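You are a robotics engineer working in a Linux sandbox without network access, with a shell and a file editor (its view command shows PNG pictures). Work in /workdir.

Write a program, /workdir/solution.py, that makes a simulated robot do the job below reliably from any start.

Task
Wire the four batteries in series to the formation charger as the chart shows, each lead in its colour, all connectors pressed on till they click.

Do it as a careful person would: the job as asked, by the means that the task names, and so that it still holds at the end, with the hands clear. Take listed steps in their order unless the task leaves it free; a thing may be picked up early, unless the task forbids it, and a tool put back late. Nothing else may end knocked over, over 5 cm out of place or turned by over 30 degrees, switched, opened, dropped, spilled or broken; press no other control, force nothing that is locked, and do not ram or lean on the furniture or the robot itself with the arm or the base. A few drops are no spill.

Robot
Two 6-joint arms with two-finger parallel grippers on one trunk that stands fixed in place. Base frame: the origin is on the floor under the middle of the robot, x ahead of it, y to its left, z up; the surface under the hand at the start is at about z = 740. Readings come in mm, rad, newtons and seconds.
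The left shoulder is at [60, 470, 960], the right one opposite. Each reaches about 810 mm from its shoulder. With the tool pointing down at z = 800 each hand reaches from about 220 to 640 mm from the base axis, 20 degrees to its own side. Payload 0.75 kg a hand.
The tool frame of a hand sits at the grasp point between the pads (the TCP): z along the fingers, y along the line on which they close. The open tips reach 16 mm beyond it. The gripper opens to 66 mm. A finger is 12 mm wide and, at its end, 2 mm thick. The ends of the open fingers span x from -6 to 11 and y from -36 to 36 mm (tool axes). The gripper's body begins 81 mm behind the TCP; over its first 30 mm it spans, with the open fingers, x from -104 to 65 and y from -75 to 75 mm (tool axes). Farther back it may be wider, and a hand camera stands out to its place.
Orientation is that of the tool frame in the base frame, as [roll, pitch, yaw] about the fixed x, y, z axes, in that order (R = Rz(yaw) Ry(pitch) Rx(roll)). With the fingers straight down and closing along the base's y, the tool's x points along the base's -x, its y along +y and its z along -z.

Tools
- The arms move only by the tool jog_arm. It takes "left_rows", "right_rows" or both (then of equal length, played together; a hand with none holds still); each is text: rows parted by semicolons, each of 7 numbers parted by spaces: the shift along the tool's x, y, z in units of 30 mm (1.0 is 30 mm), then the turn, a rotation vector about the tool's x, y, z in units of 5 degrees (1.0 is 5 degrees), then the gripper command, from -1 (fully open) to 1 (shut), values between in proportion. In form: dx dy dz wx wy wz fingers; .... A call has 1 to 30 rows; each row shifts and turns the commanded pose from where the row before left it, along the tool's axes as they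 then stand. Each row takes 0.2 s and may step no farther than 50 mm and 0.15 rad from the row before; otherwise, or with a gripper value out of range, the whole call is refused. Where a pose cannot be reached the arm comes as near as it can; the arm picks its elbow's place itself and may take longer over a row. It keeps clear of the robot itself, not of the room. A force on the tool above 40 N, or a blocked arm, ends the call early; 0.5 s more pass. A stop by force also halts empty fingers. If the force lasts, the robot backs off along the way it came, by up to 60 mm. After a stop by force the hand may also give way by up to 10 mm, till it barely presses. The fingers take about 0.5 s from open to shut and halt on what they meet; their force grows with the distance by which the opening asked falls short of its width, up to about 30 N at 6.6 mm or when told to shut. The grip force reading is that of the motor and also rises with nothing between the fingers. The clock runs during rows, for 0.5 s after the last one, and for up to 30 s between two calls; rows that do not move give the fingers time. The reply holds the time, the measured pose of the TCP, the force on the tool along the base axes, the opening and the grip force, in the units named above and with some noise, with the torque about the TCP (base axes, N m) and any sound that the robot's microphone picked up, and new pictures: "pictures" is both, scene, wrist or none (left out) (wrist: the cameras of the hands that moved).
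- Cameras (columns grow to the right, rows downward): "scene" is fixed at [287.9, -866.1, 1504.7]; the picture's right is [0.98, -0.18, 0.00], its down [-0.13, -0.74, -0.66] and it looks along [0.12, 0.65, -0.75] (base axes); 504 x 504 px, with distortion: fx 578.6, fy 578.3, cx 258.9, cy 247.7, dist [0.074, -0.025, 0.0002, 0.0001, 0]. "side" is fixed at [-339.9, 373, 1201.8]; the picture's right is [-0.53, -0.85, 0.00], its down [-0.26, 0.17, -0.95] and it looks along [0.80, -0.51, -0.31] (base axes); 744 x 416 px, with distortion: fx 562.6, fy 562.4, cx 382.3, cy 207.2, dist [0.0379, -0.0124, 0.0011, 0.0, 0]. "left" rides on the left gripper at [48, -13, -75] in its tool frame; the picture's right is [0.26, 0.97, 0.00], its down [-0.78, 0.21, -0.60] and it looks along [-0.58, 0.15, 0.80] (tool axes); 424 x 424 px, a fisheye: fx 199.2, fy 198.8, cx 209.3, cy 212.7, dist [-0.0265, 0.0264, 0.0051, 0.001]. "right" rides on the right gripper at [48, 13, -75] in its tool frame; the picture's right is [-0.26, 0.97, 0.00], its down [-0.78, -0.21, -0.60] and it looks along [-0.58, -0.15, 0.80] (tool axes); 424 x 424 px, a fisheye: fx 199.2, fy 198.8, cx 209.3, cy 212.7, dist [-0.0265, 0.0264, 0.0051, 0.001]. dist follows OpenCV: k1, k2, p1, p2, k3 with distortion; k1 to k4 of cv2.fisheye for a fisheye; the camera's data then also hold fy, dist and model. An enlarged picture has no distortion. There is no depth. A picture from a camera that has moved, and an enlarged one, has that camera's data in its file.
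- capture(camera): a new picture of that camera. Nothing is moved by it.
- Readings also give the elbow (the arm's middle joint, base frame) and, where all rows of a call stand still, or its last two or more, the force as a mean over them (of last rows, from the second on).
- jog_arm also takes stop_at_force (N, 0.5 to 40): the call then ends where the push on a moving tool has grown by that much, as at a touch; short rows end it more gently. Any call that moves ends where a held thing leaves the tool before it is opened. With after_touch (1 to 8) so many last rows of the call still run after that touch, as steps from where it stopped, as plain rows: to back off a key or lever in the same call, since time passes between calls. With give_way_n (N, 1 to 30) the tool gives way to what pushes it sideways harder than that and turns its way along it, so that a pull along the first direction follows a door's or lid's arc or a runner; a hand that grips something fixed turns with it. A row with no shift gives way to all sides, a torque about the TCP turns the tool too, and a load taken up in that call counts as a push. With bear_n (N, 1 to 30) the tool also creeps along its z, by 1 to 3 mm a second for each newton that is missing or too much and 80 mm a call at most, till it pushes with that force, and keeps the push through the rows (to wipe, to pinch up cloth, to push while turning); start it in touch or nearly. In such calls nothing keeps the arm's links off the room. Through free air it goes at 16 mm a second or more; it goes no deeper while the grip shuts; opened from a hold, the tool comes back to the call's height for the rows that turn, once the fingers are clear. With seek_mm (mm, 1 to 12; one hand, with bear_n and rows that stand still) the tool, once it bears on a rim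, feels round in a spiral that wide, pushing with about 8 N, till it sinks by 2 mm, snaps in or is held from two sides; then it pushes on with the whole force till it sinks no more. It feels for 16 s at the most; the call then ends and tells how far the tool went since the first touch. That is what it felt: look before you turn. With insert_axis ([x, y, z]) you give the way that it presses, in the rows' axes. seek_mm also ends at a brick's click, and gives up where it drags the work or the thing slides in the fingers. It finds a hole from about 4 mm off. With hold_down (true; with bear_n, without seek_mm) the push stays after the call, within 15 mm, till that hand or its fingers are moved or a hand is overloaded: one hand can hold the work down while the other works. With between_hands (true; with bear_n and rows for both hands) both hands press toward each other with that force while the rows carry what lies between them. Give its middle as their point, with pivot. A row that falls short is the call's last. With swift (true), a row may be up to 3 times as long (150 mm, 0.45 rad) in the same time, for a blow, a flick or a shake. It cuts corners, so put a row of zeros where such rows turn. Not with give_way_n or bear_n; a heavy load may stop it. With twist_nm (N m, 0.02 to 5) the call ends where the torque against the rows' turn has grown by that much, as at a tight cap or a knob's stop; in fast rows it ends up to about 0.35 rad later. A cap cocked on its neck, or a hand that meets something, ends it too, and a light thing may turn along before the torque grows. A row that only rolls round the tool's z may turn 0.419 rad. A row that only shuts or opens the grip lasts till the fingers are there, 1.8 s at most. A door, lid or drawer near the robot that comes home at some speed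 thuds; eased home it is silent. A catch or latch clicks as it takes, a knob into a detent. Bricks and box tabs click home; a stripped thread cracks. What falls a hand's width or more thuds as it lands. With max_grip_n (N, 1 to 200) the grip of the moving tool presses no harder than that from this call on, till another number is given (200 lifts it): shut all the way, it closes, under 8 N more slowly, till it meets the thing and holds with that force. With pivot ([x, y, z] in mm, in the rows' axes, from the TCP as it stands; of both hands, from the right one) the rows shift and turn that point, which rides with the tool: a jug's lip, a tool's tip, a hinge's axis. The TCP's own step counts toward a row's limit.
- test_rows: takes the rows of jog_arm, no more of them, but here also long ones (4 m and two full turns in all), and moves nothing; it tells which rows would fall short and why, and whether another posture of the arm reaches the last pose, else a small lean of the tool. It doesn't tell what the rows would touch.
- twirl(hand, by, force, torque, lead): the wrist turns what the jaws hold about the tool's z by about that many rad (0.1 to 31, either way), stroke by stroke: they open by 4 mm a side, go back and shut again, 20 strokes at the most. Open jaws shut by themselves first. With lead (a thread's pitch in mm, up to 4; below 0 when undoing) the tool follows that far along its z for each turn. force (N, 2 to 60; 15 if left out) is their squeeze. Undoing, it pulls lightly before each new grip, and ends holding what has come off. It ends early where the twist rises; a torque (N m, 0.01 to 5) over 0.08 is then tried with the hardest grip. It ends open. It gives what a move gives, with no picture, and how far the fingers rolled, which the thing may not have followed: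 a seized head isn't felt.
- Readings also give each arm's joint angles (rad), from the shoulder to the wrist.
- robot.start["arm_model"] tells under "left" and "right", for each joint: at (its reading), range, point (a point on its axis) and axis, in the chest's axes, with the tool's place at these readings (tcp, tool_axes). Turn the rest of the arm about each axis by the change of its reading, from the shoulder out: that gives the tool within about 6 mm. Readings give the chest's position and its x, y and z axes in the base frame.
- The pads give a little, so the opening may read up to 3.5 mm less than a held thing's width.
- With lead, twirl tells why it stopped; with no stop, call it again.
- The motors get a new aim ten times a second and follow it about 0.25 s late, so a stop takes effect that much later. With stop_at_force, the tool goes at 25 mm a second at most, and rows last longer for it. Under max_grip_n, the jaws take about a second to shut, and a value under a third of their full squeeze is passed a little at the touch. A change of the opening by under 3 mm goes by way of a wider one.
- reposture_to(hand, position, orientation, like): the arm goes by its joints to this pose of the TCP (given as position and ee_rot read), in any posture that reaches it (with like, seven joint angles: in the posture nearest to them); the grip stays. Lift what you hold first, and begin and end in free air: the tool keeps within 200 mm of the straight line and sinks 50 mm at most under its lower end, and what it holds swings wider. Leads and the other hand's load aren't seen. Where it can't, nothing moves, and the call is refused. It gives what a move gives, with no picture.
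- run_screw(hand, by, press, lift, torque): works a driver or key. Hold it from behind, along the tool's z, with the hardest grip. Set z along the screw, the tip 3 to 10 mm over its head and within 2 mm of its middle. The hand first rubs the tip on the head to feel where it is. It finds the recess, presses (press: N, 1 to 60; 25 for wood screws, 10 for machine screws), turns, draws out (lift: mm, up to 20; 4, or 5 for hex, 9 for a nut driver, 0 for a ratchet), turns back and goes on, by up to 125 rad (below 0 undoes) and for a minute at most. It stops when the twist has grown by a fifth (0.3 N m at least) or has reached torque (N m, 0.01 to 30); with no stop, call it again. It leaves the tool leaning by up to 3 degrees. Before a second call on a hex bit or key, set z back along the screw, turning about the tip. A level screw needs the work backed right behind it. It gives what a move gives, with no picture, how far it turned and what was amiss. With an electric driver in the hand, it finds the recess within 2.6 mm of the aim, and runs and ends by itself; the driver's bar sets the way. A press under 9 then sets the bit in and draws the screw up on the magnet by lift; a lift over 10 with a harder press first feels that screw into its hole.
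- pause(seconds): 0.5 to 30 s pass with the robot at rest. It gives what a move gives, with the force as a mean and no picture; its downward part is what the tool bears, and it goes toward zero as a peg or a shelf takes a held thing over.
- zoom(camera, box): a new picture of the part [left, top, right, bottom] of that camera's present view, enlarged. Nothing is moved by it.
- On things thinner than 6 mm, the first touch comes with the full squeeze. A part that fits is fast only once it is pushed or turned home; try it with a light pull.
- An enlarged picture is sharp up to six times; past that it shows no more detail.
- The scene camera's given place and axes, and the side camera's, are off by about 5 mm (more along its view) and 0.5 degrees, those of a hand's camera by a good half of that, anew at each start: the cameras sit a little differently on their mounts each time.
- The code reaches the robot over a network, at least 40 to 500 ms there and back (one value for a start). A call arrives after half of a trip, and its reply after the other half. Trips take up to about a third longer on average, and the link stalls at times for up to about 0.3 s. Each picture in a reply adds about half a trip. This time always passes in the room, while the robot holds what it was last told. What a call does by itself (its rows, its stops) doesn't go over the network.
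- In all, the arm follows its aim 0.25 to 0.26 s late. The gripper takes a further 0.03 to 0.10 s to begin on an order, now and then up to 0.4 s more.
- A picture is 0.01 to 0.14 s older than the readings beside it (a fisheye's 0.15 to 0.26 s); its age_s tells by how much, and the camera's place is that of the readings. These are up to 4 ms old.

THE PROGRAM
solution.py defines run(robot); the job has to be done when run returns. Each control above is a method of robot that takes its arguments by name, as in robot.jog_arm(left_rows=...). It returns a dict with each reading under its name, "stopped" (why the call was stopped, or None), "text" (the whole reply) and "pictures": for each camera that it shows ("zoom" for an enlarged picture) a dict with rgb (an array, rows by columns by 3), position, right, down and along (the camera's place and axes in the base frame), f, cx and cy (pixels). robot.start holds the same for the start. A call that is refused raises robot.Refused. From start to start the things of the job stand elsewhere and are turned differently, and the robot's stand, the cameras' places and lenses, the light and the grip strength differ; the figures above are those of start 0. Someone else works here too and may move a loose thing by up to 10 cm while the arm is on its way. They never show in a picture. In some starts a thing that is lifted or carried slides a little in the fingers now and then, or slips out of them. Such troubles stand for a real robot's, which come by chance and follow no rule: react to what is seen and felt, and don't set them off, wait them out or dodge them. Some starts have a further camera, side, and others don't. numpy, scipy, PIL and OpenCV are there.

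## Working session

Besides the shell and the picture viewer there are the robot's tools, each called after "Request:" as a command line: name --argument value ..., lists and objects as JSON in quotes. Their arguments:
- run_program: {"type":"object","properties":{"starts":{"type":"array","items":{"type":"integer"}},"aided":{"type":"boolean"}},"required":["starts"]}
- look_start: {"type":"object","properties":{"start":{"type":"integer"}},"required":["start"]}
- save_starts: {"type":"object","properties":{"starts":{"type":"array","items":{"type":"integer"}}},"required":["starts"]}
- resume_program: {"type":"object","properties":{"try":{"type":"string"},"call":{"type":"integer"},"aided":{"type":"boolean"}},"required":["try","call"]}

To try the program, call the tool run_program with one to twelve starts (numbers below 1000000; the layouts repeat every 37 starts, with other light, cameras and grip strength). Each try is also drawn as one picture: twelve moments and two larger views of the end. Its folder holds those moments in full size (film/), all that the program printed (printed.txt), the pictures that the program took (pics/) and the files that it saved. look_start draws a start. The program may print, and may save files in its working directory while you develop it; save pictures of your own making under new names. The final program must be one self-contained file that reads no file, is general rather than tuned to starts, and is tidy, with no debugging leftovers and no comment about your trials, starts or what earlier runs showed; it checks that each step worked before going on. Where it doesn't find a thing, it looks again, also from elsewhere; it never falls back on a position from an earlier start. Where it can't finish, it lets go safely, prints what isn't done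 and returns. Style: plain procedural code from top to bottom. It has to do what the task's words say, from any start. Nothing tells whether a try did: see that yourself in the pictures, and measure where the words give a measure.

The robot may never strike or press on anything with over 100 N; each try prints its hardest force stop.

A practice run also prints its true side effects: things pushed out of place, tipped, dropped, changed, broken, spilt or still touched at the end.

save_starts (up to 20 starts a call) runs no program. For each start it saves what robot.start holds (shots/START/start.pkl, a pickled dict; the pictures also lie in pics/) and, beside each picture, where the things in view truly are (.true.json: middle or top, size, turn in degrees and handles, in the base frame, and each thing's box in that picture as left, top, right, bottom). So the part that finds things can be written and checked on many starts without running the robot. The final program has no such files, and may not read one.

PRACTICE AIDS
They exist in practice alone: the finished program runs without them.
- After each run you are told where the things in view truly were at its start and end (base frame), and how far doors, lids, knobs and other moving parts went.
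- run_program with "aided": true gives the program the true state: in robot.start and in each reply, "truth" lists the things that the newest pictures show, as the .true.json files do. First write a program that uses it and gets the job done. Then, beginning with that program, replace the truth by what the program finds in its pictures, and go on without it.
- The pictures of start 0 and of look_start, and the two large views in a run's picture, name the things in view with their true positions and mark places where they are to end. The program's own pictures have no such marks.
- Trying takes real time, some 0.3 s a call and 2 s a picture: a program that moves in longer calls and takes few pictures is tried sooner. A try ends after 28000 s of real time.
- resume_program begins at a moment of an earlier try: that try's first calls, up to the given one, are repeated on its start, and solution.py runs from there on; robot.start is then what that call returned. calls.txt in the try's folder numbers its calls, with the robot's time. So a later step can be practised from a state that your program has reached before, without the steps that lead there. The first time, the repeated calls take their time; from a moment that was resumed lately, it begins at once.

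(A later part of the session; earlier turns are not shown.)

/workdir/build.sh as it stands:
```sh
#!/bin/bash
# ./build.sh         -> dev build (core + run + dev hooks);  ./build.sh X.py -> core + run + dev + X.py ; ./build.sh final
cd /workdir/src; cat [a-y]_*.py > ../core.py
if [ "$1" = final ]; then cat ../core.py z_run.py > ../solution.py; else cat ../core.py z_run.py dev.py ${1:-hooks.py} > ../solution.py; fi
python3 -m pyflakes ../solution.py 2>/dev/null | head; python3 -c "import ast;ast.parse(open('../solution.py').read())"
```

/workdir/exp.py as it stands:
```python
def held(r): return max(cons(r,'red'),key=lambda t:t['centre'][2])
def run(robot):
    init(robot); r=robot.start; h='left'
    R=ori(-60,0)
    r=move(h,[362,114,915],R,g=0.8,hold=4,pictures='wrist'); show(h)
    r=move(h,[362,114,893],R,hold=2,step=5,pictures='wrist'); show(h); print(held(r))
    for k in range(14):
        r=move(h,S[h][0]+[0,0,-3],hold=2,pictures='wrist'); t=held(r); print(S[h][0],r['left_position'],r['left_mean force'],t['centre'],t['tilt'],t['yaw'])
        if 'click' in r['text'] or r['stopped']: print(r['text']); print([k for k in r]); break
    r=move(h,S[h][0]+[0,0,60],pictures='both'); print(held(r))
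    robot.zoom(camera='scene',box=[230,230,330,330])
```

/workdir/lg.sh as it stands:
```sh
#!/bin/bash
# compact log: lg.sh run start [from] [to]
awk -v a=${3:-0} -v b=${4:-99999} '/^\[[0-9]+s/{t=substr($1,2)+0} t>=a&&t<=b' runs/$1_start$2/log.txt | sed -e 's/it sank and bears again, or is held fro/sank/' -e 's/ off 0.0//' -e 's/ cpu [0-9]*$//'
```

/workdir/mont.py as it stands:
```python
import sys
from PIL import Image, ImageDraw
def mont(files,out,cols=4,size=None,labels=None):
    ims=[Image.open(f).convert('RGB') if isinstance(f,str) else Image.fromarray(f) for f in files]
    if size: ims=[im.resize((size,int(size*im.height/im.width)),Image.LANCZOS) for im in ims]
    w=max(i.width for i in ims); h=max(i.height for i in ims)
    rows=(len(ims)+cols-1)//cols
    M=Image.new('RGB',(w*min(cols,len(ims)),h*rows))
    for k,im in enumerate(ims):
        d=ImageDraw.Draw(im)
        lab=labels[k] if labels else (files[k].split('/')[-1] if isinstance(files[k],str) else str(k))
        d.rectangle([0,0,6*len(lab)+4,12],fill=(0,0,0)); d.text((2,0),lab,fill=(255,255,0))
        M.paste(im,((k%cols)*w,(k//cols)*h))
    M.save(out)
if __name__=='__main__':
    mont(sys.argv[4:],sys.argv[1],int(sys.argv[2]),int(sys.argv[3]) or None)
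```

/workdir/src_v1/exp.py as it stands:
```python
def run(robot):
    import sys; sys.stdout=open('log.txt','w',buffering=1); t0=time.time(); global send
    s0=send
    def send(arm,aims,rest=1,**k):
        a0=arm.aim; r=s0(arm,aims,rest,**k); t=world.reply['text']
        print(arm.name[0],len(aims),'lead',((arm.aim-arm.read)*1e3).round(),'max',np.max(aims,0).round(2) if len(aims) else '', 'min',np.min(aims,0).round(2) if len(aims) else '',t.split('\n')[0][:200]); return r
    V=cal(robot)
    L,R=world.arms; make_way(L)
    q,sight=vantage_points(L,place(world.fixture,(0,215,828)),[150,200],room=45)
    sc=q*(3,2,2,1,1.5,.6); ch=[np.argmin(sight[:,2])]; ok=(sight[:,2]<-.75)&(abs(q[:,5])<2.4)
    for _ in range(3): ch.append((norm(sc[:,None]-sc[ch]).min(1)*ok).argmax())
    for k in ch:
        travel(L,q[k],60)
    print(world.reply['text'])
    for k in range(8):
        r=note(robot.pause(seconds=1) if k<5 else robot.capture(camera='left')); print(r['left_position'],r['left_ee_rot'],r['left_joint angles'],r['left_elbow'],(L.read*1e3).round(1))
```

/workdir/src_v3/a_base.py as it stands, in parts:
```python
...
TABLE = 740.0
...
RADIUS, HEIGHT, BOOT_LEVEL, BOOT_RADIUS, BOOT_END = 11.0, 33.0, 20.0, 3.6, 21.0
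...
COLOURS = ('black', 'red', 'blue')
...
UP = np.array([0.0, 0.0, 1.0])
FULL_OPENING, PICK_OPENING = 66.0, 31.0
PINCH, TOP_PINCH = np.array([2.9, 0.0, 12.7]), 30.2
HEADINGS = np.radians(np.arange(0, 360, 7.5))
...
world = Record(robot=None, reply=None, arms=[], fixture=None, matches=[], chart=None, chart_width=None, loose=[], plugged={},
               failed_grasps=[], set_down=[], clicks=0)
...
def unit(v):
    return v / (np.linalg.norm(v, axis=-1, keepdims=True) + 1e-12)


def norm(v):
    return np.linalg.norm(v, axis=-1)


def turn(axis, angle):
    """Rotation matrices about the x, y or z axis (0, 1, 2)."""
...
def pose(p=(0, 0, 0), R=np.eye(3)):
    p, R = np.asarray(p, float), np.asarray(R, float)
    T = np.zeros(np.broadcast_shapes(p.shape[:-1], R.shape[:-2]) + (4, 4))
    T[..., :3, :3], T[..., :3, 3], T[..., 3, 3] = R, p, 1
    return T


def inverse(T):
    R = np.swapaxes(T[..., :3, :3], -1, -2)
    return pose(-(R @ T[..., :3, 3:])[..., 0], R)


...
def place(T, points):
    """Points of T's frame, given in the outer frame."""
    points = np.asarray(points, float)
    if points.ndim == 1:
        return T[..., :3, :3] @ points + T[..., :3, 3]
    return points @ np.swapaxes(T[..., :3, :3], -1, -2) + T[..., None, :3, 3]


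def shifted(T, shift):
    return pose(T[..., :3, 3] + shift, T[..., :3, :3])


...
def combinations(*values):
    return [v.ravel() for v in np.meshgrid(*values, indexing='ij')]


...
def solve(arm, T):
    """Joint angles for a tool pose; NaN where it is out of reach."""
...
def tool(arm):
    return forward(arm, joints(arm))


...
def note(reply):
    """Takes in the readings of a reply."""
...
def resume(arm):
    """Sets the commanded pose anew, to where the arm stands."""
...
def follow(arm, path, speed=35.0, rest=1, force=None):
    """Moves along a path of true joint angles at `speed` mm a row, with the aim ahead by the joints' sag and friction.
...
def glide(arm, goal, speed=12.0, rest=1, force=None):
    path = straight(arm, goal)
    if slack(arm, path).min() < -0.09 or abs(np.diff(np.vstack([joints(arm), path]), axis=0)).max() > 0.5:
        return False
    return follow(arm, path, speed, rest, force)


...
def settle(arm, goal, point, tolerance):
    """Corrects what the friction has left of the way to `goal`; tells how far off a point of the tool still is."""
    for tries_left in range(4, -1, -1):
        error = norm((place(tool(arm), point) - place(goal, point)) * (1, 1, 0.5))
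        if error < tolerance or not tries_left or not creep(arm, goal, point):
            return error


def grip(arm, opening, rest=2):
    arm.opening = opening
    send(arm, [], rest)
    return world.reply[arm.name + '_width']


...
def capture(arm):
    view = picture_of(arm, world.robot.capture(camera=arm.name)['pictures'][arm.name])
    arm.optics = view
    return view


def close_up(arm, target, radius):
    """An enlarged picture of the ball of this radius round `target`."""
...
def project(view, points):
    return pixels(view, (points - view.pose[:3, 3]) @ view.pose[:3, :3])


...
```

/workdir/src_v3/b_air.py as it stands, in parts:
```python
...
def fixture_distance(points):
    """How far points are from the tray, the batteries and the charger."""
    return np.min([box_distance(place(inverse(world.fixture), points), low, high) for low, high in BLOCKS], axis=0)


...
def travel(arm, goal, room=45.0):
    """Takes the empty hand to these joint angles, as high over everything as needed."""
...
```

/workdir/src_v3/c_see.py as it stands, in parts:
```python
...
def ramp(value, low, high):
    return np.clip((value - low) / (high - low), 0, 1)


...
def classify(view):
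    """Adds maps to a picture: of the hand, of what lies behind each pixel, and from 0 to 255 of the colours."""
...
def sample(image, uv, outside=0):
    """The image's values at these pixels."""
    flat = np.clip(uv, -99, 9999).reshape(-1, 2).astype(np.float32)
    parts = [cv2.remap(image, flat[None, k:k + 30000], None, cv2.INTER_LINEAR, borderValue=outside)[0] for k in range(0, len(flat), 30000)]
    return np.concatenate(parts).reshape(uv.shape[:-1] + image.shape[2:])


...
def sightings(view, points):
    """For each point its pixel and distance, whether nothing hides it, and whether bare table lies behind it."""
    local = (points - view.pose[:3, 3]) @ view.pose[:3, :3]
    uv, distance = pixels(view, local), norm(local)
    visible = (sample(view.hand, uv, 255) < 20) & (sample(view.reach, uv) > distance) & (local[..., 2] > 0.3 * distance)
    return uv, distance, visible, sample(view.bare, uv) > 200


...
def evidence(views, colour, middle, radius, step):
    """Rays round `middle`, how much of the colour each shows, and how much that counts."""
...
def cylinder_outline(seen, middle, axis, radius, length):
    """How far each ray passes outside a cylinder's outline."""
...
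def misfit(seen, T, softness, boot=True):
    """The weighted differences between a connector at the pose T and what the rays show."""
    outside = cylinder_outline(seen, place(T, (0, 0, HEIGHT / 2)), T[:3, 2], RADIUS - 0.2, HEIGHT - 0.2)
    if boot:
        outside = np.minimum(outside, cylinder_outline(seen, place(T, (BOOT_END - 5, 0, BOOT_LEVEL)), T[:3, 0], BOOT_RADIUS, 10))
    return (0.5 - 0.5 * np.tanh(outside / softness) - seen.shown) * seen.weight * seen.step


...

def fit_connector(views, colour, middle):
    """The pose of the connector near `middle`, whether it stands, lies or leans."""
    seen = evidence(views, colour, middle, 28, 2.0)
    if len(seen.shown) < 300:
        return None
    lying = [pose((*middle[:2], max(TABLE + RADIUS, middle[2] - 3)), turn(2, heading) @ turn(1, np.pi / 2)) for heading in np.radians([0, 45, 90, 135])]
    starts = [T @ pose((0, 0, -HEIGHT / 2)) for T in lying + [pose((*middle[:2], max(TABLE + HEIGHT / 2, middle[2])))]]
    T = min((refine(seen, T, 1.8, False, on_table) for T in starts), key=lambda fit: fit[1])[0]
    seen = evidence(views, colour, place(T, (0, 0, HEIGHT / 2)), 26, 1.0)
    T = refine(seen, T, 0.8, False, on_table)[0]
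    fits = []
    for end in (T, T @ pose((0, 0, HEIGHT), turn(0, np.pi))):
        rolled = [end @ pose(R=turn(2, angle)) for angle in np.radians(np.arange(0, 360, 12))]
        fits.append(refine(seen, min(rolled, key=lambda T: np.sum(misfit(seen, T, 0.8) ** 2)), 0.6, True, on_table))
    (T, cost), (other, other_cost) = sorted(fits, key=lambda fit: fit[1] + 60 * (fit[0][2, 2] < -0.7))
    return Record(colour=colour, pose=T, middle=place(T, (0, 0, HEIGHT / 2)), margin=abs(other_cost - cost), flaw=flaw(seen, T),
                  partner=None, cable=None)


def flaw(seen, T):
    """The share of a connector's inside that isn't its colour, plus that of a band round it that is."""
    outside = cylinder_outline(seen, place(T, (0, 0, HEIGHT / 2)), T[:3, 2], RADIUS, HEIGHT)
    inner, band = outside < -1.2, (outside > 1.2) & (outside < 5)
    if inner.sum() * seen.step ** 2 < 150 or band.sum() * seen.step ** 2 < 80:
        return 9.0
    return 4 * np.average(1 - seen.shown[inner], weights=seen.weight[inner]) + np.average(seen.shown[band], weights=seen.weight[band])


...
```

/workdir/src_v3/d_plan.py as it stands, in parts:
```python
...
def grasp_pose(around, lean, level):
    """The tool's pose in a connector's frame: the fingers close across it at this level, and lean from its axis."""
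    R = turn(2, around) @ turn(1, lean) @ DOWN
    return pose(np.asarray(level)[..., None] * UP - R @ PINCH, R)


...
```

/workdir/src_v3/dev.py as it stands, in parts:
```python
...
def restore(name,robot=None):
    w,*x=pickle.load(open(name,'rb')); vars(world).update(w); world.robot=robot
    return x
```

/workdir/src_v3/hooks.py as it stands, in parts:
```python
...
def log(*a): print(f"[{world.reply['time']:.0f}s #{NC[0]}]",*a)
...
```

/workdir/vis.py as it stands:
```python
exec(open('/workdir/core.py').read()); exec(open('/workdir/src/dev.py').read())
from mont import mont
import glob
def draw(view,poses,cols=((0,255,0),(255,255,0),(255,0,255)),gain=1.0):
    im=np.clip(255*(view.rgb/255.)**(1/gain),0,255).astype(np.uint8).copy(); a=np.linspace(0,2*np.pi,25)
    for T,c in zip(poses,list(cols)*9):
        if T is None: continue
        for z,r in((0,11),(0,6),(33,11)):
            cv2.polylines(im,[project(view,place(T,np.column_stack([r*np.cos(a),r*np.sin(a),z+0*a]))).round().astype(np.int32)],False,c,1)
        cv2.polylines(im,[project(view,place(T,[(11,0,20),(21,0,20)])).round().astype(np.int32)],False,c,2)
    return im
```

```bash
cd /workdir && for s in 0 8 9 11 5; do echo == $s; grep -n -A8 -m1 "lower_on_post C+ OK" runs/020_start$s/log.txt | cut -c1-170 | head -3;  awk '/lower_on_post C\+ OK/{f=1} f&&/observe/{g=1} g{print; n++} n>6{exit}' runs/020_start$s/log.txt | cut -c1-170; done; cat src/exp.py | head -40
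```

```text
== 0
26:[283s #158] lower_on_post C+ OK q [0.31 0.24 1.93 0.54 0.56 2.17] (60.3,-123.4,876.6) tilt 0 top@94 boot@-89/0 | true [  60. -125.  879.] err [ 0.3  1.6 -2.4] tilt 4 y
27-      (0.4,-2.8,852.6)(-0.4,-0.9,848.6)(-0.6,0.6,848.2)(-0.6,-0.6,846.2)(-0.3,-0.7,846.4)(1.2,0.1,840.6)(1.8,0.2,840.4)(2.2,-0.4,848.5)(-0.6,-2.1,851.2)(-3.9,-1.5,845.
28-[288s #162] bear_down C+ OK (-1.2,0.2,837.4|3)(-1.6,-1.0,832.8|7)(-1.2,-0.7,827.6|15*)(-1.0,-0.5,827.5)
[313s #176] observe red
      red (13.6,382.9,754.4) tilt 1 top@-88 boot@63/1 flaw 0.15 -> [117. 204. 758.]
      red (116.6,204.1,758.2) tilt 17 top@120 boot@-179/-9 flaw 0.95 -> [ 14. 383. 754.]
      blu (45.7,330.0,753.6) tilt 101 top@169 boot@-111/44 flaw 0.53 -> None cpu 5
[327s #182] examine True (13.8,382.9,754.6) tilt 0 top@21 boot@65/-0 flaw 0.04 | true [ 13. 382. 756.] err [ 0.8  0.9 -1.4] tilt 0 yaw 63.0 
[336s #186] last_look [-0.2  0.4 -0.3] 
[345s #193] grip 0 -> 20.5 
== 8
35:[536s #334] lower_on_post C+ OK q [ 0.95  0.89  0.89 -0.74  1.55 -1.28] (61.9,-123.8,872.7) tilt 1 top@154 boot@-59/0 | true [  62. -124.  876.] err [-0.1  0.2 -3.3] t
36-      (0.9,0.4,850.5)(1.0,0.1,847.8)(-1.0,-0.6,845.2)(-0.7,-0.3,845.9)(-0.1,0.0,846.4)(1.6,1.0,841.6)(1.9,1.7,840.1)(2.9,2.3,851.1)(0.4,2.2,852.4)(-4.5,1.1,846.3)(-1.4
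37-[542s #339] bear_down C+ FAILED (1.9,0.1,837.7|13)(1.4,-0.2,837.5|9)(1.6,-0.9,836.5|20)(2.0,-0.8,836.0|24)(2.4,0.1,837.5)
[593s #372] observe red
      red (-161.9,324.5,756.3) tilt 2 top@-33 boot@-83/-1 flaw 0.11 -> [ 47. 360. 756.]
      red (46.6,359.9,755.9) tilt 2 top@-128 boot@22/2 flaw 0.25 -> [-162.  324.  756.]
      blu (-141.6,369.5,756.9) tilt 1 top@-163 boot@118/-0 flaw 0.11 -> [ 64. 416. 757.]
      blu (64.4,416.3,756.7) tilt 2 top@148 boot@-72/2 flaw 0.16 -> [-142.  369.  757.] cpu 7
[609s #378] examine True (46.4,359.9,756.1) tilt 1 top@103 boot@21/-0 flaw 0.06 | true [ 47. 360. 756.] err [-0.6 -0.1  0.1] tilt 0 yaw 22.0 
[618s #382] last_look [-0.  -0.1 -0.5] 
== 9
26:[292s #158] lower_on_post C+ OK q [ 0.5   0.43  1.57 -0.41  1.2  -1.31] (63.6,-122.3,874.4) tilt 0 top@-107 boot@-106/-0 | true [  63. -120.  876.] err [ 0.6 -2.3 -1.6
27-      (-1.0,-1.0,850.1)(-1.1,-0.0,845.7)(0.1,-0.5,846.1)(2.0,0.4,844.0)(2.1,0.5,844.0)(1.3,-0.4,851.8)(-0.5,3.0,852.6)(0.3,3.0,846.7)(-0.9,2.2,846.9)(0.3,2.6,843.5)(0.
28-[298s #163] bear_down C+ FAILED (-4.7,9.7,831.8|-0)(-5.1,9.5,831.1|5)(-4.8,9.4,830.7|16)(-4.6,9.6,830.2|22)(-4.6,9.7,830.5)
[347s #194] observe red
      red (233.8,435.3,753.2) tilt 12 top@-169 boot@93/2 flaw 0.83 -> [181. 409. 753.]
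      red (180.6,409.4,753.1) tilt 11 top@-160 boot@-76/-1 flaw 0.89 -> [234. 435. 753.]
      blu (-141.7,370.5,756.7) tilt 2 top@-38 boot@79/1 flaw 0.54 -> [ 61. 415. 755.]
      blu (61.2,414.5,754.6) tilt 4 top@171 boot@-129/-2 flaw 0.63 -> [-142.  370.  757.] cpu 9
[364s #200] examine True (179.9,411.4,753.2) tilt 0 top@114 boot@-81/0 flaw 0.41 | true [182. 410. 756.] err [-2.1  1.4 -2.8] tilt 0 yaw -81.0 
[376s #205] last_look [ 1.1 -0.6  0.5] 
== 11
26:[314s #130] lower_on_post C+ OK q [ 0.46  0.88  0.7  -0.08  1.49 -2.3 ] (62.7,-123.9,879.3) tilt 0 top@-125 boot@-98/-0 | true [  61. -124.  886.] err [ 1.7  0.1 -6.7]
27-      (0.2,-0.3,848.3)(0.3,-0.4,848.3)(0.6,-0.2,848.1)(-1.1,0.3,843.4)(-0.1,-1.6,843.8)(1.3,0.0,841.2)(-0.4,0.6,837.9)
28-[320s #134] bear_down C+ FAILED (-3.5,-0.5,830.4|-0)(-1.2,-0.5,828.1|5)(-0.2,-1.7,823.6|10)(-0.6,-1.7,824.4)
[376s #166] observe red
      red (-150.9,317.0,756.0) tilt 1 top@-50 boot@25/-0 flaw 0.14 -> [ 54. 362. 756.]
      red (53.5,361.6,756.1) tilt 2 top@-154 boot@162/-1 flaw 0.19 -> [-151.  317.  756.]
      blu (63.7,416.2,756.4) tilt 2 top@-165 boot@107/-0 flaw 0.13 -> [-141.  371.  756.]
      blu (-141.0,371.1,756.4) tilt 2 top@-84 boot@-72/-2 flaw 0.14 -> [ 64. 416. 756.] cpu 6
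[397s #172] examine True (-151.7,316.9,755.5) tilt 0 top@-74 boot@26/0 flaw 0.04 | true [-151.  317.  756.] err [-0.7 -0.1 -0.5] tilt 0 yaw 25.0 
[404s #176] last_look [ 0.2  0.4 -0.3] 
== 5
26:[320s #159] lower_on_post C+ OK q [ 0.63  0.93  0.69 -0.36  1.76 -1.04] (61.8,-121.5,868.3) tilt 1 top@-30 boot@-60/-1 | true [  61. -120.  871.] err [ 0.8 -1.5 -2.7] 
27-      (0.5,0.1,850.9)(-0.1,-0.5,845.4)(-0.1,-0.6,845.3)(0.2,-0.9,846.5)(0.8,0.0,846.2)(1.2,0.6,842.1)(1.4,0.7,842.0)(1.1,1.8,854.9)(-1.8,1.6,846.5)(-0.5,3.5,846.2)(-0.
28-[325s #164] bear_down C+ FAILED (0.6,-5.0,834.6|4)(1.0,-4.8,832.1|12)(0.9,-4.8,831.5|16)(0.8,-4.8,831.0|19)(0.5,-4.9,831.4)
[361s #188] observe red
      red (132.6,101.0,750.4) tilt 12 top@119 boot@126/-12 flaw 0.50 -> [128. 311. 756.]
      red (127.9,311.4,756.4) tilt 4 top@147 boot@54/0 flaw 0.84 -> [133. 101. 750.]
      blu (-141.0,371.7,755.5) tilt 0 top@-124 boot@49/0 flaw 0.14 -> [ 63. 416. 755.]
      blu (63.1,416.0,755.3) tilt 3 top@-153 boot@-62/0 flaw 0.38 -> [-141.  372.  755.] cpu 7
[377s #194] examine True (126.7,310.9,755.5) tilt 1 top@81 boot@52/-1 flaw 0.09 | true [127. 312. 756.] err [-0.3 -1.1 -0.5] tilt 0 yaw 54.0 
[390s #199] last_look [-0.1  0.1 -0.2] 
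FIXT={}
_run=run
TRUTH={}
def fmt(x):
    if isinstance(x,np.ndarray) and x.shape==(4,4): return 'T'+str(x[:3,3].round(1))
    if isinstance(x,Record): return getattr(x,'name',None) or (desc(x.pose) if hasattr(x,'pose') else '')
    if isinstance(x,(list,tuple)): return ''
    return str(x)
def loc(p): return place(inverse(world.fixture),p)
def desc(T):
    m=loc(place(T,(0,0,16.5)))
    return f"({m[0]:.1f},{m[1]:.1f},{m[2]:.1f}) tilt {np.degrees(np.arccos(np.clip(T[2,2],-1,1))):.0f} top@{np.degrees(np.arctan2(T[1,2],T[0,2])):.0f} boot@{np.degrees(np.arctan2(T[1,0],T[0,0])):.0f}/{np.degrees(np.arcsin(T[2,0])):.0f}"
def gdesc(G):
    H=inverse(G); p=place(G,PINCH); z=G[:3,2]
    return f"lean {np.degrees(np.arctan2(G[2,0],-G[2,2])):.0f} s {p[2]:.1f} off {np.hypot(*p[:2]):.1f} around {np.degrees(np.arctan2(-G[0,1],G[1,1])):.0f}"
def truth(p):
    if not TRUTH.get('t'): return ''
    o=np.append(np.round((world.fixture[:2,3]-(25,0))/50)*50+(25,0),0)
    t=min(TRUTH['t'],key=lambda t:norm(t['centre']-o-loc(p)))
    return f"| true {t['centre']-o} err {(loc(p)-(t['centre']-o)).round(1)} tilt {t['tilt']} yaw {t['yaw']}"
def log(*a): print(f"[{world.reply['time']:.0f}s #{NC[0]}]",*a)
NC=[0]; SAVED=[]
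def hook(name,after):
    f=globals()[name]
    def g(*a,**k):
        t0=time.process_time(); r=f(*a,**k); dt=time.process_time()-t0
        m=after(r,*a,**k)
        if m is not None: log(name,m,f'cpu {dt:.0f}' if dt>4 else '')
        return r
    globals()[name]=g
def keep(tag,*x):
    m=world.matches; world.matches=[]; o=[a.optics for a in world.arms]
    for a in world.arms: a.optics=a.optics and Record(**{**vars(slim(a.optics)),'rgb':np.zeros((424,424,0))})
    save(f'{NC[0]:04d}_{tag}.pkl',*x,TRUTH.get('t')); world.matches=m
    for a,v in zip(world.arms,o): a.optics=v
LAST={}
def slim(v):
    w=Record(**vars(v))
    for k in('maps','hand','reach','bare','gaps'): vars(w).pop(k,None)
    return w
```

```bash
cd /workdir && ls runs/022_start0/*.pkl | head -8; sed -n 105,118p runs/022_start0/calls.txt | cut -c1-150
cat > src/x1.py <<'EOF'
exec(open('/workdir/src/hooks.py').read())
def _run(robot):
    restore('/workdir/runs/022_start0/0113_find_black.pkl',robot)
    left,right=world.arms; arm=right
    note(robot.pause(seconds=0.5)); capture(arm); resume(arm)
    c=world.plugged.pop('C-')
    G=grasp_pose(np.radians(0),0.0,np.array(14.0)); goal=c.pose@G
    arm.opening=PICK_OPENING
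    print(travel(arm,solve(arm,goal@pose((0,0,-60)))), glide(arm,goal@pose((0,0,-27)),rest=2))
    close_up(arm,c.middle,34)
    settle(arm,goal@pose((0,0,-22)),PINCH,1.0); glide(arm,goal@pose((0,0,-3)),6); settle(arm,goal,PINCH,0.8)
    grip(arm,0,5); T=tool(arm)
    for f in (0,4,8,12,16,20,24,28):
        ok=follow(arm,[solve(arm,shifted(T,(tool(arm)[2,3]-T[2,3]+0.5)*UP))],rest=3,force=-f)
        log(f,ok,(tool(arm)[:3,3]-T[:3,3]).round(1),world.reply.get('right_mean force'),world.reply.get('heard'),world.reply['right_width'])
        if tool(arm)[2,3]-T[2,3]>8: break
    close_up(arm,c.middle,44)
    glide(arm,shifted(T,30*UP),6); log((tool(arm)[:3,3]-T[:3,3]).round(1),world.reply['right_width'])
    close_up(arm,c.middle+20*UP,54)
EOF
./build.sh x1.py
```

```text
runs/022_start0/0069_find_black.pkl
runs/022_start0/0075_exam.pkl
runs/022_start0/0079_last.pkl
runs/022_start0/0113_find_black.pkl
runs/022_start0/0119_exam.pkl
runs/022_start0/0123_last.pkl
runs/022_start0/0154_find_black.pkl
runs/022_start0/0160_exam.pkl
105 224.0 s capture
106 226.3 s jog_arm
107 226.4 s capture
108 228.6 s jog_arm
109 228.6 s capture
110 230.8 s jog_arm
111 230.8 s capture
112 232.7 s jog_arm
113 232.8 s capture
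114 249.7 s jog_arm
115 249.8 s zoom
116 253.5 s jog_arm
117 253.6 s zoom
118 257.7 s jog_arm
```

Request:
resume_program --try "022_start0" --call 113 --aided true

```text
start 0: the program ran to its end; ended at 261 s after 24 calls; force stops 0; side effects: form plug1a is still touched; picture: runs/023_start0/film.png
truly, at the start (base frame, mm): red lead middle [507.0, 180.0, 768.0]; red connector middle [438.0, 232.0, 756.0], turned 63.0 degrees; red connector middle [540.0, 55.0, 756.0], turned 117.0 degrees; black lead middle [363.0, -355.0, 749.0]; black connector middle [274.0, -423.0, 756.0], turned 53.0 degrees; black connector middle [479.0, -379.0, 756.0], turned 169.0 degrees; black lead middle [379.0, -419.0, 749.0]; black connector middle [284.0, -479.0, 756.0], turned 112.0 degrees; black connector middle [489.0, -431.0, 756.0], turned 91.0 degrees; black lead middle [370.0, -541.0, 752.0]; black connector middle [499.0, -565.0, 756.0], turned -162.0 degrees; black connector middle [286.0, -539.0, 756.0], turned 123.0 degrees; blue lead middle [549.0, 257.0, 752.0]; blue connector middle [467.0, 180.0, 756.0], turned 15.0 degrees; blue connector middle [505.0, 326.0, 756.0], turned 8.0 degrees; wiring chart middle [732.0, -81.0, 873.0], turned -78.0 degrees
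truly, at the end (base frame, mm): red lead middle [507.0, 180.0, 768.0]; red connector middle [438.0, 232.0, 756.0], turned 63.0 degrees; black lead middle [464.0, -266.0, 830.0]; black connector middle [486.0, -186.0, 873.0], turned -51.0 degrees; black connector middle [459.0, -349.0, 751.0], turned 120.0 degrees; black lead middle [379.0, -419.0, 749.0]; black connector middle [284.0, -479.0, 756.0], turned 112.0 degrees; black connector middle [489.0, -431.0, 756.0], turned 91.0 degrees; black lead middle [370.0, -541.0, 752.0]; black connector middle [499.0, -565.0, 756.0], turned -162.0 degrees; black connector middle [286.0, -539.0, 756.0], turned 123.0 degrees; blue lead middle [549.0, 257.0, 752.0]; blue connector middle [467.0, 180.0, 756.0], turned 15.0 degrees; blue connector middle [505.0, 326.0, 756.0], turned 8.0 degrees; wiring chart middle [732.0, -81.0, 873.0], turned -78.0 degrees; red-tipped plate group middle [615.0, 550.0, 873.0], turned 0.0 degrees
```

```bash
cd /workdir && cat runs/023_start0/log.txt
```

```text
True True
[248s #13] grip 0 -> 21.1 
[249s #14] 0 True [-0.1 -0.  -0. ] [0.05, -0.04, -4.47] None 21.1
[251s #15] 4 True [-0.2 -0.1 -0. ] [1.29, 0.46, -9.49] None 21.1
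[252s #16] 8 True [-0.3 -0.1  0. ] [5.39, 3.11, -8.86] None 21.1
[253s #17] 12 True [-0.2 -0.   0. ] [-0.5, -0.91, -6.86] None 21.1
[255s #18] 16 True [-0.2 -0.   0. ] [-0.6, -0.4, -9.9] None 21.1
[256s #19] 20 True [-0.1  0.1  0.5] [-4.61, -3.05, -12.42] None 21.1
[258s #20] 24 True [-0.2 -0.   1.1] [0.5, 0.18, -15.69] None 21.1
[259s #21] 28 True [0.  0.5 4.2] [-0.86, -0.24, -15.51] None 21.1
[259s #23] !! jog_arm None pop
[261s #23] [-0.7 -0.2 26.9] 21.1
[261s #24] END 0 plugged; cpu 1
```

```bash
cd /workdir && python3 - <<'EOF'
import re
s=open('src/c_see.py').read()
old=s[s.index("def fit_connector("):s.index("def flaw(")]
new='''def hollowness(views, T, level):
    """From -1 to 1, how surely the pictures show the face of a connector at this level as flat or as having a bore."""
    ring, outward, total = turn(2, HEADINGS[::3])[:, :, 0], np.sign(level - HEIGHT / 2) * T[:3, 2], 0.0
    for view in views:
        way = view.pose[:3, 3] - place(T, (0, 0, level))
        uv, _, visible, _ = sightings(view, place(T, np.vstack([2 * ring, 4.5 * ring, 8.6 * ring]) + level * UP))
        inner, rim = np.split(np.log(sample(view.rgb, uv).sum(-1) + 15.0), [2 * len(ring)])
        contrast, scatter = (np.median(abs(values - np.median(rim))) for values in (inner, rim))
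        if visible.all() and norm(way) < 0.5 * view.focal[0] and scatter < max(0.05, min(0.15, 0.5 * contrast)):
            total += ramp(outward @ unit(way), 0.22, 0.4) * (2 * ramp(contrast, 0.05, 0.17) - 1)
    return np.clip(total, -1, 1)


def fit_connector(views, colour, middle):
    """The connector near `middle`, whether it stands, lies or leans."""
    seen = evidence(views, colour, middle, 28, 2.0)
    if len(seen.shown) < 300:
        return None
    lying = [pose((*middle[:2], max(TABLE + RADIUS, middle[2] - 3)), turn(2, heading) @ turn(1, np.pi / 2)) for heading in np.radians([0, 45, 90, 135])]
    starts = [T @ pose((0, 0, -HEIGHT / 2)) for T in lying + [pose((*middle[:2], max(TABLE + HEIGHT / 2, middle[2])))]]
    T = min((refine(seen, T, 1.8, False, on_table) for T in starts), key=lambda fit: fit[1])[0]
    seen = evidence(views, colour, place(T, (0, 0, HEIGHT / 2)), 26, 1.0)
    T = refine(seen, T, 0.8, False, on_table)[0]
    fits = []
    for end in (T, T @ pose((0, 0, HEIGHT), turn(0, np.pi))):
        rolled = [end @ pose(R=turn(2, angle)) for angle in HEADINGS]
        rolled = [T for T in rolled if place(T, (BOOT_END, 0, BOOT_LEVEL))[2] > TABLE - 1] or rolled
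        fit, cost = refine(seen, min(rolled, key=lambda T: np.sum(misfit(seen, T, 0.8) ** 2)), 0.6, True, on_table)
        fits.append((cost + 20 * (hollowness(views, end, HEIGHT) - hollowness(views, end, 0) + (end[2, 2] < -0.7)), fit))
    T = min(fits, key=lambda fit: fit[0])[1]
    return Record(colour=colour, pose=T, middle=place(T, (0, 0, HEIGHT / 2)), flaw=flaw(seen, T), partner=None, cable=None, clutter=None)


'''
s=s.replace(old,new)
open('src/c_see.py','w').write(s)
EOF
./build.sh; cat > r2.py <<'EOF'
exec(open('vis.py').read())
import sys
_h=hollowness; H=[]
def hollowness(*a):
    r=_h(*a); H.append(r); return r
_r=refine; C=[]
def refine(seen,T,s,boot,prior):
    r=_r(seen,T,s,boot,prior)
    if boot: C.append(r[1])
    return r
ims=[]
for f in sorted(glob.glob('runs/022_start*/*_exam.pkl'))[int(sys.argv[1])::2]:
    V,col,mid,t=restore(f)
    for v in V: classify(v)
    c=min(world.loose,key=lambda c:norm(c.middle-mid)); T=c.pose
    o=np.append(np.round((world.fixture[:2,3]-(25,0))/50)*50+(25,0),0)
    tt=min(t,key=lambda x:norm(x['centre']-o-place(inverse(world.fixture),mid)))
    H.clear(); C.clear(); fit=fit_connector(V,col,mid)
    if fit is None: print(f,'None'); continue
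    sil=C[1]-C[0]; bore=(H[2]-H[3])-(H[0]-H[1])
    flag='DISAGREE' if sil*bore<0 else 'NOBORE' if abs(bore)<0.5 else ''
    if fit.pose[:3,2]@T[:3,2]<0.9: flag+=' CHANGED'
    if flag or abs(sil)<8: print(f[9:-9],col[:3],tt['tilt'],f"est {np.degrees(np.arccos(fit.pose[2,2])):.0f} flaw {fit.flaw:.2f} sil {sil:.0f} bore {bore:.1f}",np.round(H[:2],1),flag,flush=True)
EOF
(python3 r2.py 0 > /tmp/a0 & python3 r2.py 1 > /tmp/a1; wait); cat /tmp/a0 /tmp/a1 | sort
```

```text
runs/022_start5/1148_exam.pkl None
runs/022_start5/1175_exam.pkl None
runs/022_start5/1201_exam.pkl None
runs/022_start5/1227_exam.pkl None
runs/022_start5/1253_exam.pkl None
runs/022_start5/1279_exam.pkl None
runs/022_start5/1305_exam.pkl None
start0/0119 bla 90 est 90 flaw 0.09 sil 82 bore 0.0 [0. 0.] NOBORE
start0/0197 bla 90 est 94 flaw 0.12 sil -51 bore 0.0 [0. 0.] NOBORE
start0/0445 blu 0 est 1 flaw 0.09 sil 7 bore 0.0 [0. 0.] NOBORE
start0/0553 red 83 est 84 flaw 0.04 sil -4 bore -0.6 [0.3 0. ] 
start0/0719 red 90 est 91 flaw 0.06 sil 45 bore 0.0 [0. 0.] NOBORE
start1/0144 bla 90 est 90 flaw 0.15 sil 50 bore 0.0 [0. 0.] NOBORE
start1/0178 bla 90 est 89 flaw 0.08 sil -42 bore 0.0 [0. 0.] NOBORE
start1/0279 bla 90 est 90 flaw 0.19 sil -31 bore 0.0 [0. 0.] NOBORE
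start1/0475 bla 9 est 120 flaw 9.00 sil -0 bore 0.0 [0. 0.] NOBORE CHANGED
start1/0610 bla 90 est 92 flaw 0.11 sil -0 bore 0.0 [0. 0.] NOBORE
start1/0658 bla 90 est 89 flaw 0.26 sil 74 bore 0.0 [0. 0.] NOBORE
start1/0707 bla 90 est 90 flaw 0.23 sil 42 bore 0.0 [0. 0.] NOBORE
start1/0758 bla 90 est 91 flaw 0.26 sil -49 bore 0.0 [0. 0.] NOBORE
start1/0805 bla 90 est 70 flaw 1.17 sil 0 bore 0.0 [0. 0.] NOBORE CHANGED
start1/0907 bla 90 est 87 flaw 0.13 sil 88 bore 0.0 [0. 0.] NOBORE
start1/1294 red 90 est 43 flaw 0.39 sil -0 bore 0.0 [0. 0.] NOBORE
start1/1326 red 90 est 92 flaw 0.78 sil 69 bore 0.0 [0. 0.] NOBORE
start1/1372 red 70 est 71 flaw 0.25 sil 16 bore 0.5 [-0.2  0. ] NOBORE
start1/1404 red 69 est 70 flaw 0.05 sil 85 bore 0.0 [0. 0.] NOBORE
start1/1570 red 83 est 81 flaw 0.04 sil 3 bore 2.0 [-1.  0.] 
start10/0210 bla 90 est 90 flaw 0.09 sil 32 bore 0.0 [0. 0.] NOBORE
start10/0266 bla 0 est 0 flaw 0.07 sil 42 bore 0.0 [0. 0.] NOBORE
start10/0433 red 0 est 1 flaw 0.26 sil 6 bore 2.0 [-1.  0.] 
start2/0075 bla 0 est 1 flaw 0.11 sil 60 bore 0.0 [0. 0.] NOBORE
start2/0231 bla 90 est 94 flaw 0.25 sil -25 bore -2.0 [1. 0.]  CHANGED
start2/0262 bla 90 est 94 flaw 0.25 sil -25 bore -2.0 [1. 0.]  CHANGED
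start2/0287 bla 90 est 93 flaw 0.24 sil -1 bore -2.0 [1. 0.]  CHANGED
start2/0319 bla 90 est 92 flaw 0.28 sil -16 bore -2.0 [1. 0.]  CHANGED
start2/0415 bla 90 est 91 flaw 0.24 sil -37 bore 0.0 [0. 0.] NOBORE
start2/0622 blu 90 est 91 flaw 0.05 sil 13 bore -0.0 [0. 0.] DISAGREE
start2/0654 blu 90 est 91 flaw 0.05 sil 20 bore -0.4 [ 0.  -0.2] DISAGREE
start2/0965 red 0 est 0 flaw 0.04 sil 1 bore 2.0 [-1.  0.] 
start2/1019 red 90 est 101 flaw 0.98 sil -19 bore 0.0 [0. 0.] NOBORE CHANGED
start3/0116 bla 90 est 90 flaw 0.17 sil -4 bore 1.1 [0.  0.5] DISAGREE
start3/0134 bla 0 est 92 flaw 0.29 sil -7 bore 0.0 [0. 0.] NOBORE
start3/0168 bla 1 est 96 flaw 0.38 sil -2 bore 0.0 [0. 0.] NOBORE
start3/0186 bla 1 est 3 flaw 0.11 sil -8 bore 0.0 [0. 0.] NOBORE
start3/0255 bla 0 est 2 flaw 0.12 sil 124 bore 0.0 [0. 0.] NOBORE
start3/0342 bla 90 est 90 flaw 0.17 sil -4 bore 2.0 [0. 1.] DISAGREE CHANGED
start3/0469 bla 90 est 90 flaw 0.11 sil -1 bore 4.0 [-1.  1.] DISAGREE CHANGED
start3/0556 bla 90 est 90 flaw 0.14 sil 33 bore 0.0 [0. 0.] NOBORE
start3/0574 bla 90 est 91 flaw 0.12 sil 35 bore 0.0 [0. 0.] NOBORE
start3/0628 bla 90 est 90 flaw 0.13 sil 14 bore 0.0 [0. 0.] NOBORE
start3/0701 blu 90 est 90 flaw 0.15 sil 67 bore 0.0 [0. 0.] NOBORE
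start5/0192 bla 162 est 164 flaw 0.10 sil 1 bore -2.0 [1. 0.] DISAGREE CHANGED
start5/0268 bla 90 est 90 flaw 0.09 sil -1 bore 0.0 [0. 0.] NOBORE
start5/0286 bla 90 est 93 flaw 0.06 sil 3 bore 2.0 [-1.  0.]  CHANGED
start5/0304 bla 90 est 90 flaw 0.10 sil -4 bore 0.0 [0. 0.] NOBORE
start5/0322 bla 90 est 89 flaw 0.11 sil -1 bore 0.0 [0. 0.] NOBORE
start5/0340 bla 90 est 90 flaw 0.13 sil 3 bore 2.0 [-1.  0.] 
start5/0358 bla 90 est 91 flaw 0.09 sil -0 bore 2.0 [-1.  0.] DISAGREE
start5/0429 bla 90 est 90 flaw 0.07 sil 3 bore 0.0 [0. 0.] NOBORE
start5/0498 bla 148 est 152 flaw 0.09 sil -36 bore -2.0 [1. 0.]  CHANGED
start5/0532 bla 148 est 152 flaw 0.09 sil -39 bore -2.0 [1. 0.]  CHANGED
start5/0700 bla 133 est 135 flaw 0.14 sil -56 bore -2.0 [1. 0.]  CHANGED
start5/0774 bla 90 est 91 flaw 0.14 sil 28 bore 0.0 [0. 0.] NOBORE
start5/0891 blu 138 est 141 flaw 0.05 sil -56 bore -2.0 [1. 0.]  CHANGED
start8/0113 bla 108 est 87 flaw 0.22 sil -7 bore 0.0 [0. 0.] NOBORE
start8/0275 bla 90 est 92 flaw 0.06 sil -5 bore -2.0 [1. 0.] 
start8/0474 blu 90 est 88 flaw 0.03 sil 56 bore 0.0 [0. 0.] NOBORE
start8/0799 red 87 est 84 flaw 0.07 sil -63 bore 0.0 [0. 0.] NOBORE
start8/0832 red 90 est 89 flaw 0.05 sil 40 bore 0.0 [0. 0.] NOBORE
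start9/0133 bla 90 est 91 flaw 0.10 sil 68 bore 0.3 [0.  0.1] NOBORE
start9/0627 blu 90 est 69 flaw 0.09 sil -6 bore 0.0 [0. 0.] NOBORE CHANGED
```

```bash
cd /workdir && ./lg.sh 022 2 200 800 | grep -v '^      ' | cut -c1-190 | head -70
```

```text
[205s #88] grip 0 -> 20.7 
[207s #89] pick lean 0 s 8.6 off 0.7 around -173 q [-0.1   0.68  1.47 -0.    0.97 -2.23] 
[225s #96] lower_on_post C- OK q [ 0.59  0.62  1.25 -0.    1.26 -2.16] (59.5,-35.7,875.3) tilt 0 top@-126 boot@-30/0 | true [ 60. -35. 877.] err [-0.5 -0.7 -1.7] tilt 0 yaw -32.0
[231s #101] bear_down C- FAILED (-0.0,-0.4,833.1|-1)(-0.0,-0.5,833.2|3)(0.1,-0.5,833.1|7)(-0.3,-0.7,832.3|11)(-0.5,-0.6,832.3)
[245s #111] bear_down C- OK (-3.3,1.2,861.3|8)(-2.0,2.6,858.2|12*)(-2.1,2.6,858.2)
[246s #112] press_top C- OK (1.5,0.6,902.2|2)(0.5,-0.2,881.9)(0.2,-0.3,877.4)(-1.9,1.4,867.0)(-2.6,0.8,866.6|8)(-1.3,2.2,863.5|12*)(-1.4,2.2,863.4)(-4.9,-0.6,908.0)
[262s #124] observe black
[262s #124] rate_options 0.17+0.00 right [ 197. -153.] D+ lean -12 s 14.0 around -22  
[292s #130] examine True (197.6,-153.3,753.7) tilt 2 top@-163 boot@60/1 flaw 0.23 margin 71 | true [ 197. -153.  757.] err [ 0.6 -0.3 -3.3] tilt 0 yaw 59.0 
[292s #130] rate_options 0.14+0.00 right [ 198. -153.] D+ lean -12 s 11.0 around -22  
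[301s #134] last_look [-0.4  0.  -0.2] 
[313s #143] grip 0 -> 20.7 
[314s #144] pick lean -12 s 10.9 off 1.2 around -22 q [ 0.26  0.89  1.09  0.1   0.95 -0.44] 
[335s #150] lower_on_post D+ OK q [ 0.73  0.67  1.16 -0.14  1.15  0.64] (62.2,32.2,878.0) tilt 1 top@110 boot@30/-0 | true [ 63.  33. 879.] err [-0.8 -0.8 -1. ] tilt 1 yaw 28.0
[341s #155] bear_down D+ FAILED (-0.6,-0.7,833.8|-0)(-0.5,-0.7,833.7|5)(-0.1,-0.7,833.4|9)(-0.2,-0.8,833.4|7)(-0.3,-0.7,833.5)
[358s #167] bear_down D+ OK (-4.4,1.4,860.5|5)(-5.1,-0.6,857.3|12*)(-5.8,-1.3,857.4)
[359s #168] press_top D+ OK (-0.4,0.8,897.6|-1)(0.6,-0.4,883.8)(0.1,-1.2,876.5)(-1.1,-0.3,873.4)(0.0,-0.7,877.1)(-0.8,1.2,867.7)(-1.1,1.0,867.6|5)(-1.7,-1.0,864.4|12*)(-2.4,-1.7,864.5)(-2.5,
[376s #180] observe black
[376s #180] rate_options 0.18+0.39 right [ 133. -228.] B+ lean 0 s 11.0 around 158 
[407s #186] examine True (132.1,-228.0,753.4) tilt 2 top@126 boot@-64/2 flaw 0.07 margin 12 | true [ 132. -228.  756.] err [ 0.1  0.  -2.6] tilt 0 yaw -65.0 
[407s #186] rate_options 0.18+0.39 right [ 132. -228.] B+ lean 0 s 11.0 around -173 
[425s #191] last_look [ 0.2 -0.4 -0.5] 
[434s #198] grip 0 -> 20.7 
[436s #199] pick lean -0 s 9.2 off 1.4 around -172 q [ 0.2   0.76  1.34 -0.04  1.06 -1.94] 
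[453s #205] lower_on_post B+ OK q [ 0.75  0.32  1.75 -0.01  1.06 -0.83] (-61.4,-39.0,874.4) tilt 1 top@145 boot@-97/0 | true [-62. -39. 876.] err [ 0.6 -0.  -1.6] tilt 2 yaw -98.0
[459s #210] bear_down B+ OK (0.6,-0.1,834.1|1)(0.6,0.1,833.4|9)(0.4,-0.1,831.2|12)(0.4,-0.4,828.8|13*)(0.4,-0.3,828.7)
[479s #225] observe black
[479s #225] rate_options 2.29+0.00 right [ -46. -254.] A- lean -80 s 30.2 around -60  
[501s #231] examine True (-44.7,-255.2,751.5) tilt 85 top@32 boot@-49/-62 flaw 0.25 margin 2 | true [ -45. -257.  751.] err [0.3 1.8 0.5] tilt 90 yaw -63.0 
[501s #231] rate_options 2.06+0.00 right [ -45. -255.] A- lean -57 s 30.2 around 45  
[512s #235] last_look [-0.1 -0.1  0.2] 
[524s #244] pick FAILED 
[540s #256] observe black
[540s #256] rate_options 2.36+0.00 right [ -46. -253.] A- lean 57 s 8.0 around -120  
[558s #262] examine True (-44.5,-255.2,751.3) tilt 86 top@32 boot@-50/-62 flaw 0.25 margin 2 | true [ -45. -257.  751.] err [0.5 1.8 0.3] tilt 90 yaw -62.0 
[558s #262] rate_options 2.37+0.00 right [ -44. -255.] A- lean -63 s 11.0 around 30  
[569s #266] last_look gone 
[574s #269] pick FAILED 
[591s #281] observe black
[591s #281] rate_options 3.20+0.00 right [ -49. -264.] A- lean 57 s 5.5 around -105  
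[611s #287] examine True (-49.1,-261.0,752.5) tilt 87 top@31 boot@-54/-52 flaw 0.25 margin 6 | true [ -49. -263.  751.] err [-0.1  2.   1.5] tilt 90 yaw 120.0 
[611s #287] rate_options 2.34+0.00 right [ -49. -261.] A- lean 44 s 11.0 around -135  
[620s #291] last_look [ 0.   0.4 -0.1] 
[634s #298] grip 0 -> 24.2 
[639s #301] pick FAILED 
[653s #313] observe black
[653s #313] rate_options 2.65+0.00 right [ -60. -262.] A- lean 57 s 11.0 around 135  
[672s #319] examine True (-60.2,-262.7,751.9) tilt 88 top@31 boot@-57/-51 flaw 0.30 margin 2 | true [ -59. -265.  751.] err [-1.2  2.3  0.9] tilt 90 yaw 122.0 
[672s #319] rate_options 2.28+0.00 right [ -60. -263.] A- lean -57 s 8.0 around 45  
[684s #323] last_look [-0.8 -1.2  0.4] 
[698s #330] grip 0 -> 24.6 
[702s #333] pick FAILED 
[719s #345] observe black
[719s #345] rate_options 0.72+0.00 right [ -76. -270.] A- lean 12 s 30.2 around 120  
[737s #351] examine True (-69.7,-267.4,749.9) tilt 90 top@-146 boot@125/66 flaw 0.24 margin 11 | true [ -70. -268.  751.] err [ 0.3  0.6 -1.1] tilt 90 yaw 123.0 
[737s #351] rate_options 3.28+0.00 right [ -70. -267.] A- lean 57 s 30.2 around -30  
[751s #356] last_look [-0.4 -0.6  0.1] 
[764s #363] grip 0 -> 2.3 
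[769s #366] pick FAILED 
[789s #378] observe black
[789s #378] rate_options 2.89+0.00 right [ -31. -254.] A- lean 70 s 30.2 around 105  
```

```bash
cd /workdir && cat > r3.py <<'EOF'
exec(open('vis.py').read())
def find_clutter(views, connector):
    """Points round a connector at which the pictures show cables, its own included."""
    across = np.arange(-35, 36, 2.5)
    points = connector.middle + np.column_stack(combinations(across, across, across[7:-3]))
    points = points[(points[:, 2] > TABLE + 1) & (fixture_distance(points) > 3)]
    pro, contra = np.zeros((2, len(points)))
    for view in views:
        uv, _, visible, bare = sightings(view, points)
        seen = Record(origin=np.broadcast_to(view.pose[:3, 3], points.shape), way=unit(points - view.pose[:3, 3]))
        visible &= cylinder_outline(seen, connector.middle, connector.pose[:3, 2], RADIUS, HEIGHT) > 2
        shown = np.max([sample(view.maps[colour], uv) for colour in COLOURS], axis=0) > 110
        pro += visible & bare & shown
        contra += visible & ~shown
    return points[(pro >= 2) & (contra == 0)]
ims=[]
for f in ['022_start2/0231','022_start2/0287','022_start2/0351','022_start0/0119','022_start3/0134','022_start1/0805','022_start2/0622']:
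    V,col,mid,t=restore('runs/'+f+'_exam.pkl')
    for v in V: classify(v)
    fit=fit_connector(V,col,mid); P=find_clutter(V,fit); print(f,len(P))
    for v in V:
        im=draw(v,[fit.pose],gain=1.6)
        if len(P):
            for u in project(v,P): cv2.circle(im,tuple(int(x) for x in u),1,(255,0,255),-1)
        ims.append(cv2.resize(im,(300,300)))
rows=[np.hstack(ims[i:i+6]+[np.zeros_like(ims[0])]*(6-len(ims[i:i+6]))) for i in range(0,len(ims),6)]
cv2.imwrite('view/clutter.png',np.vstack(rows)[...,::-1])
EOF
python3 r3.py
```

```text
022_start2/0231 155
022_start2/0287 128
022_start2/0351 160
022_start0/0119 12
022_start3/0134 405
022_start1/0805 1314
022_start2/0622 699
```

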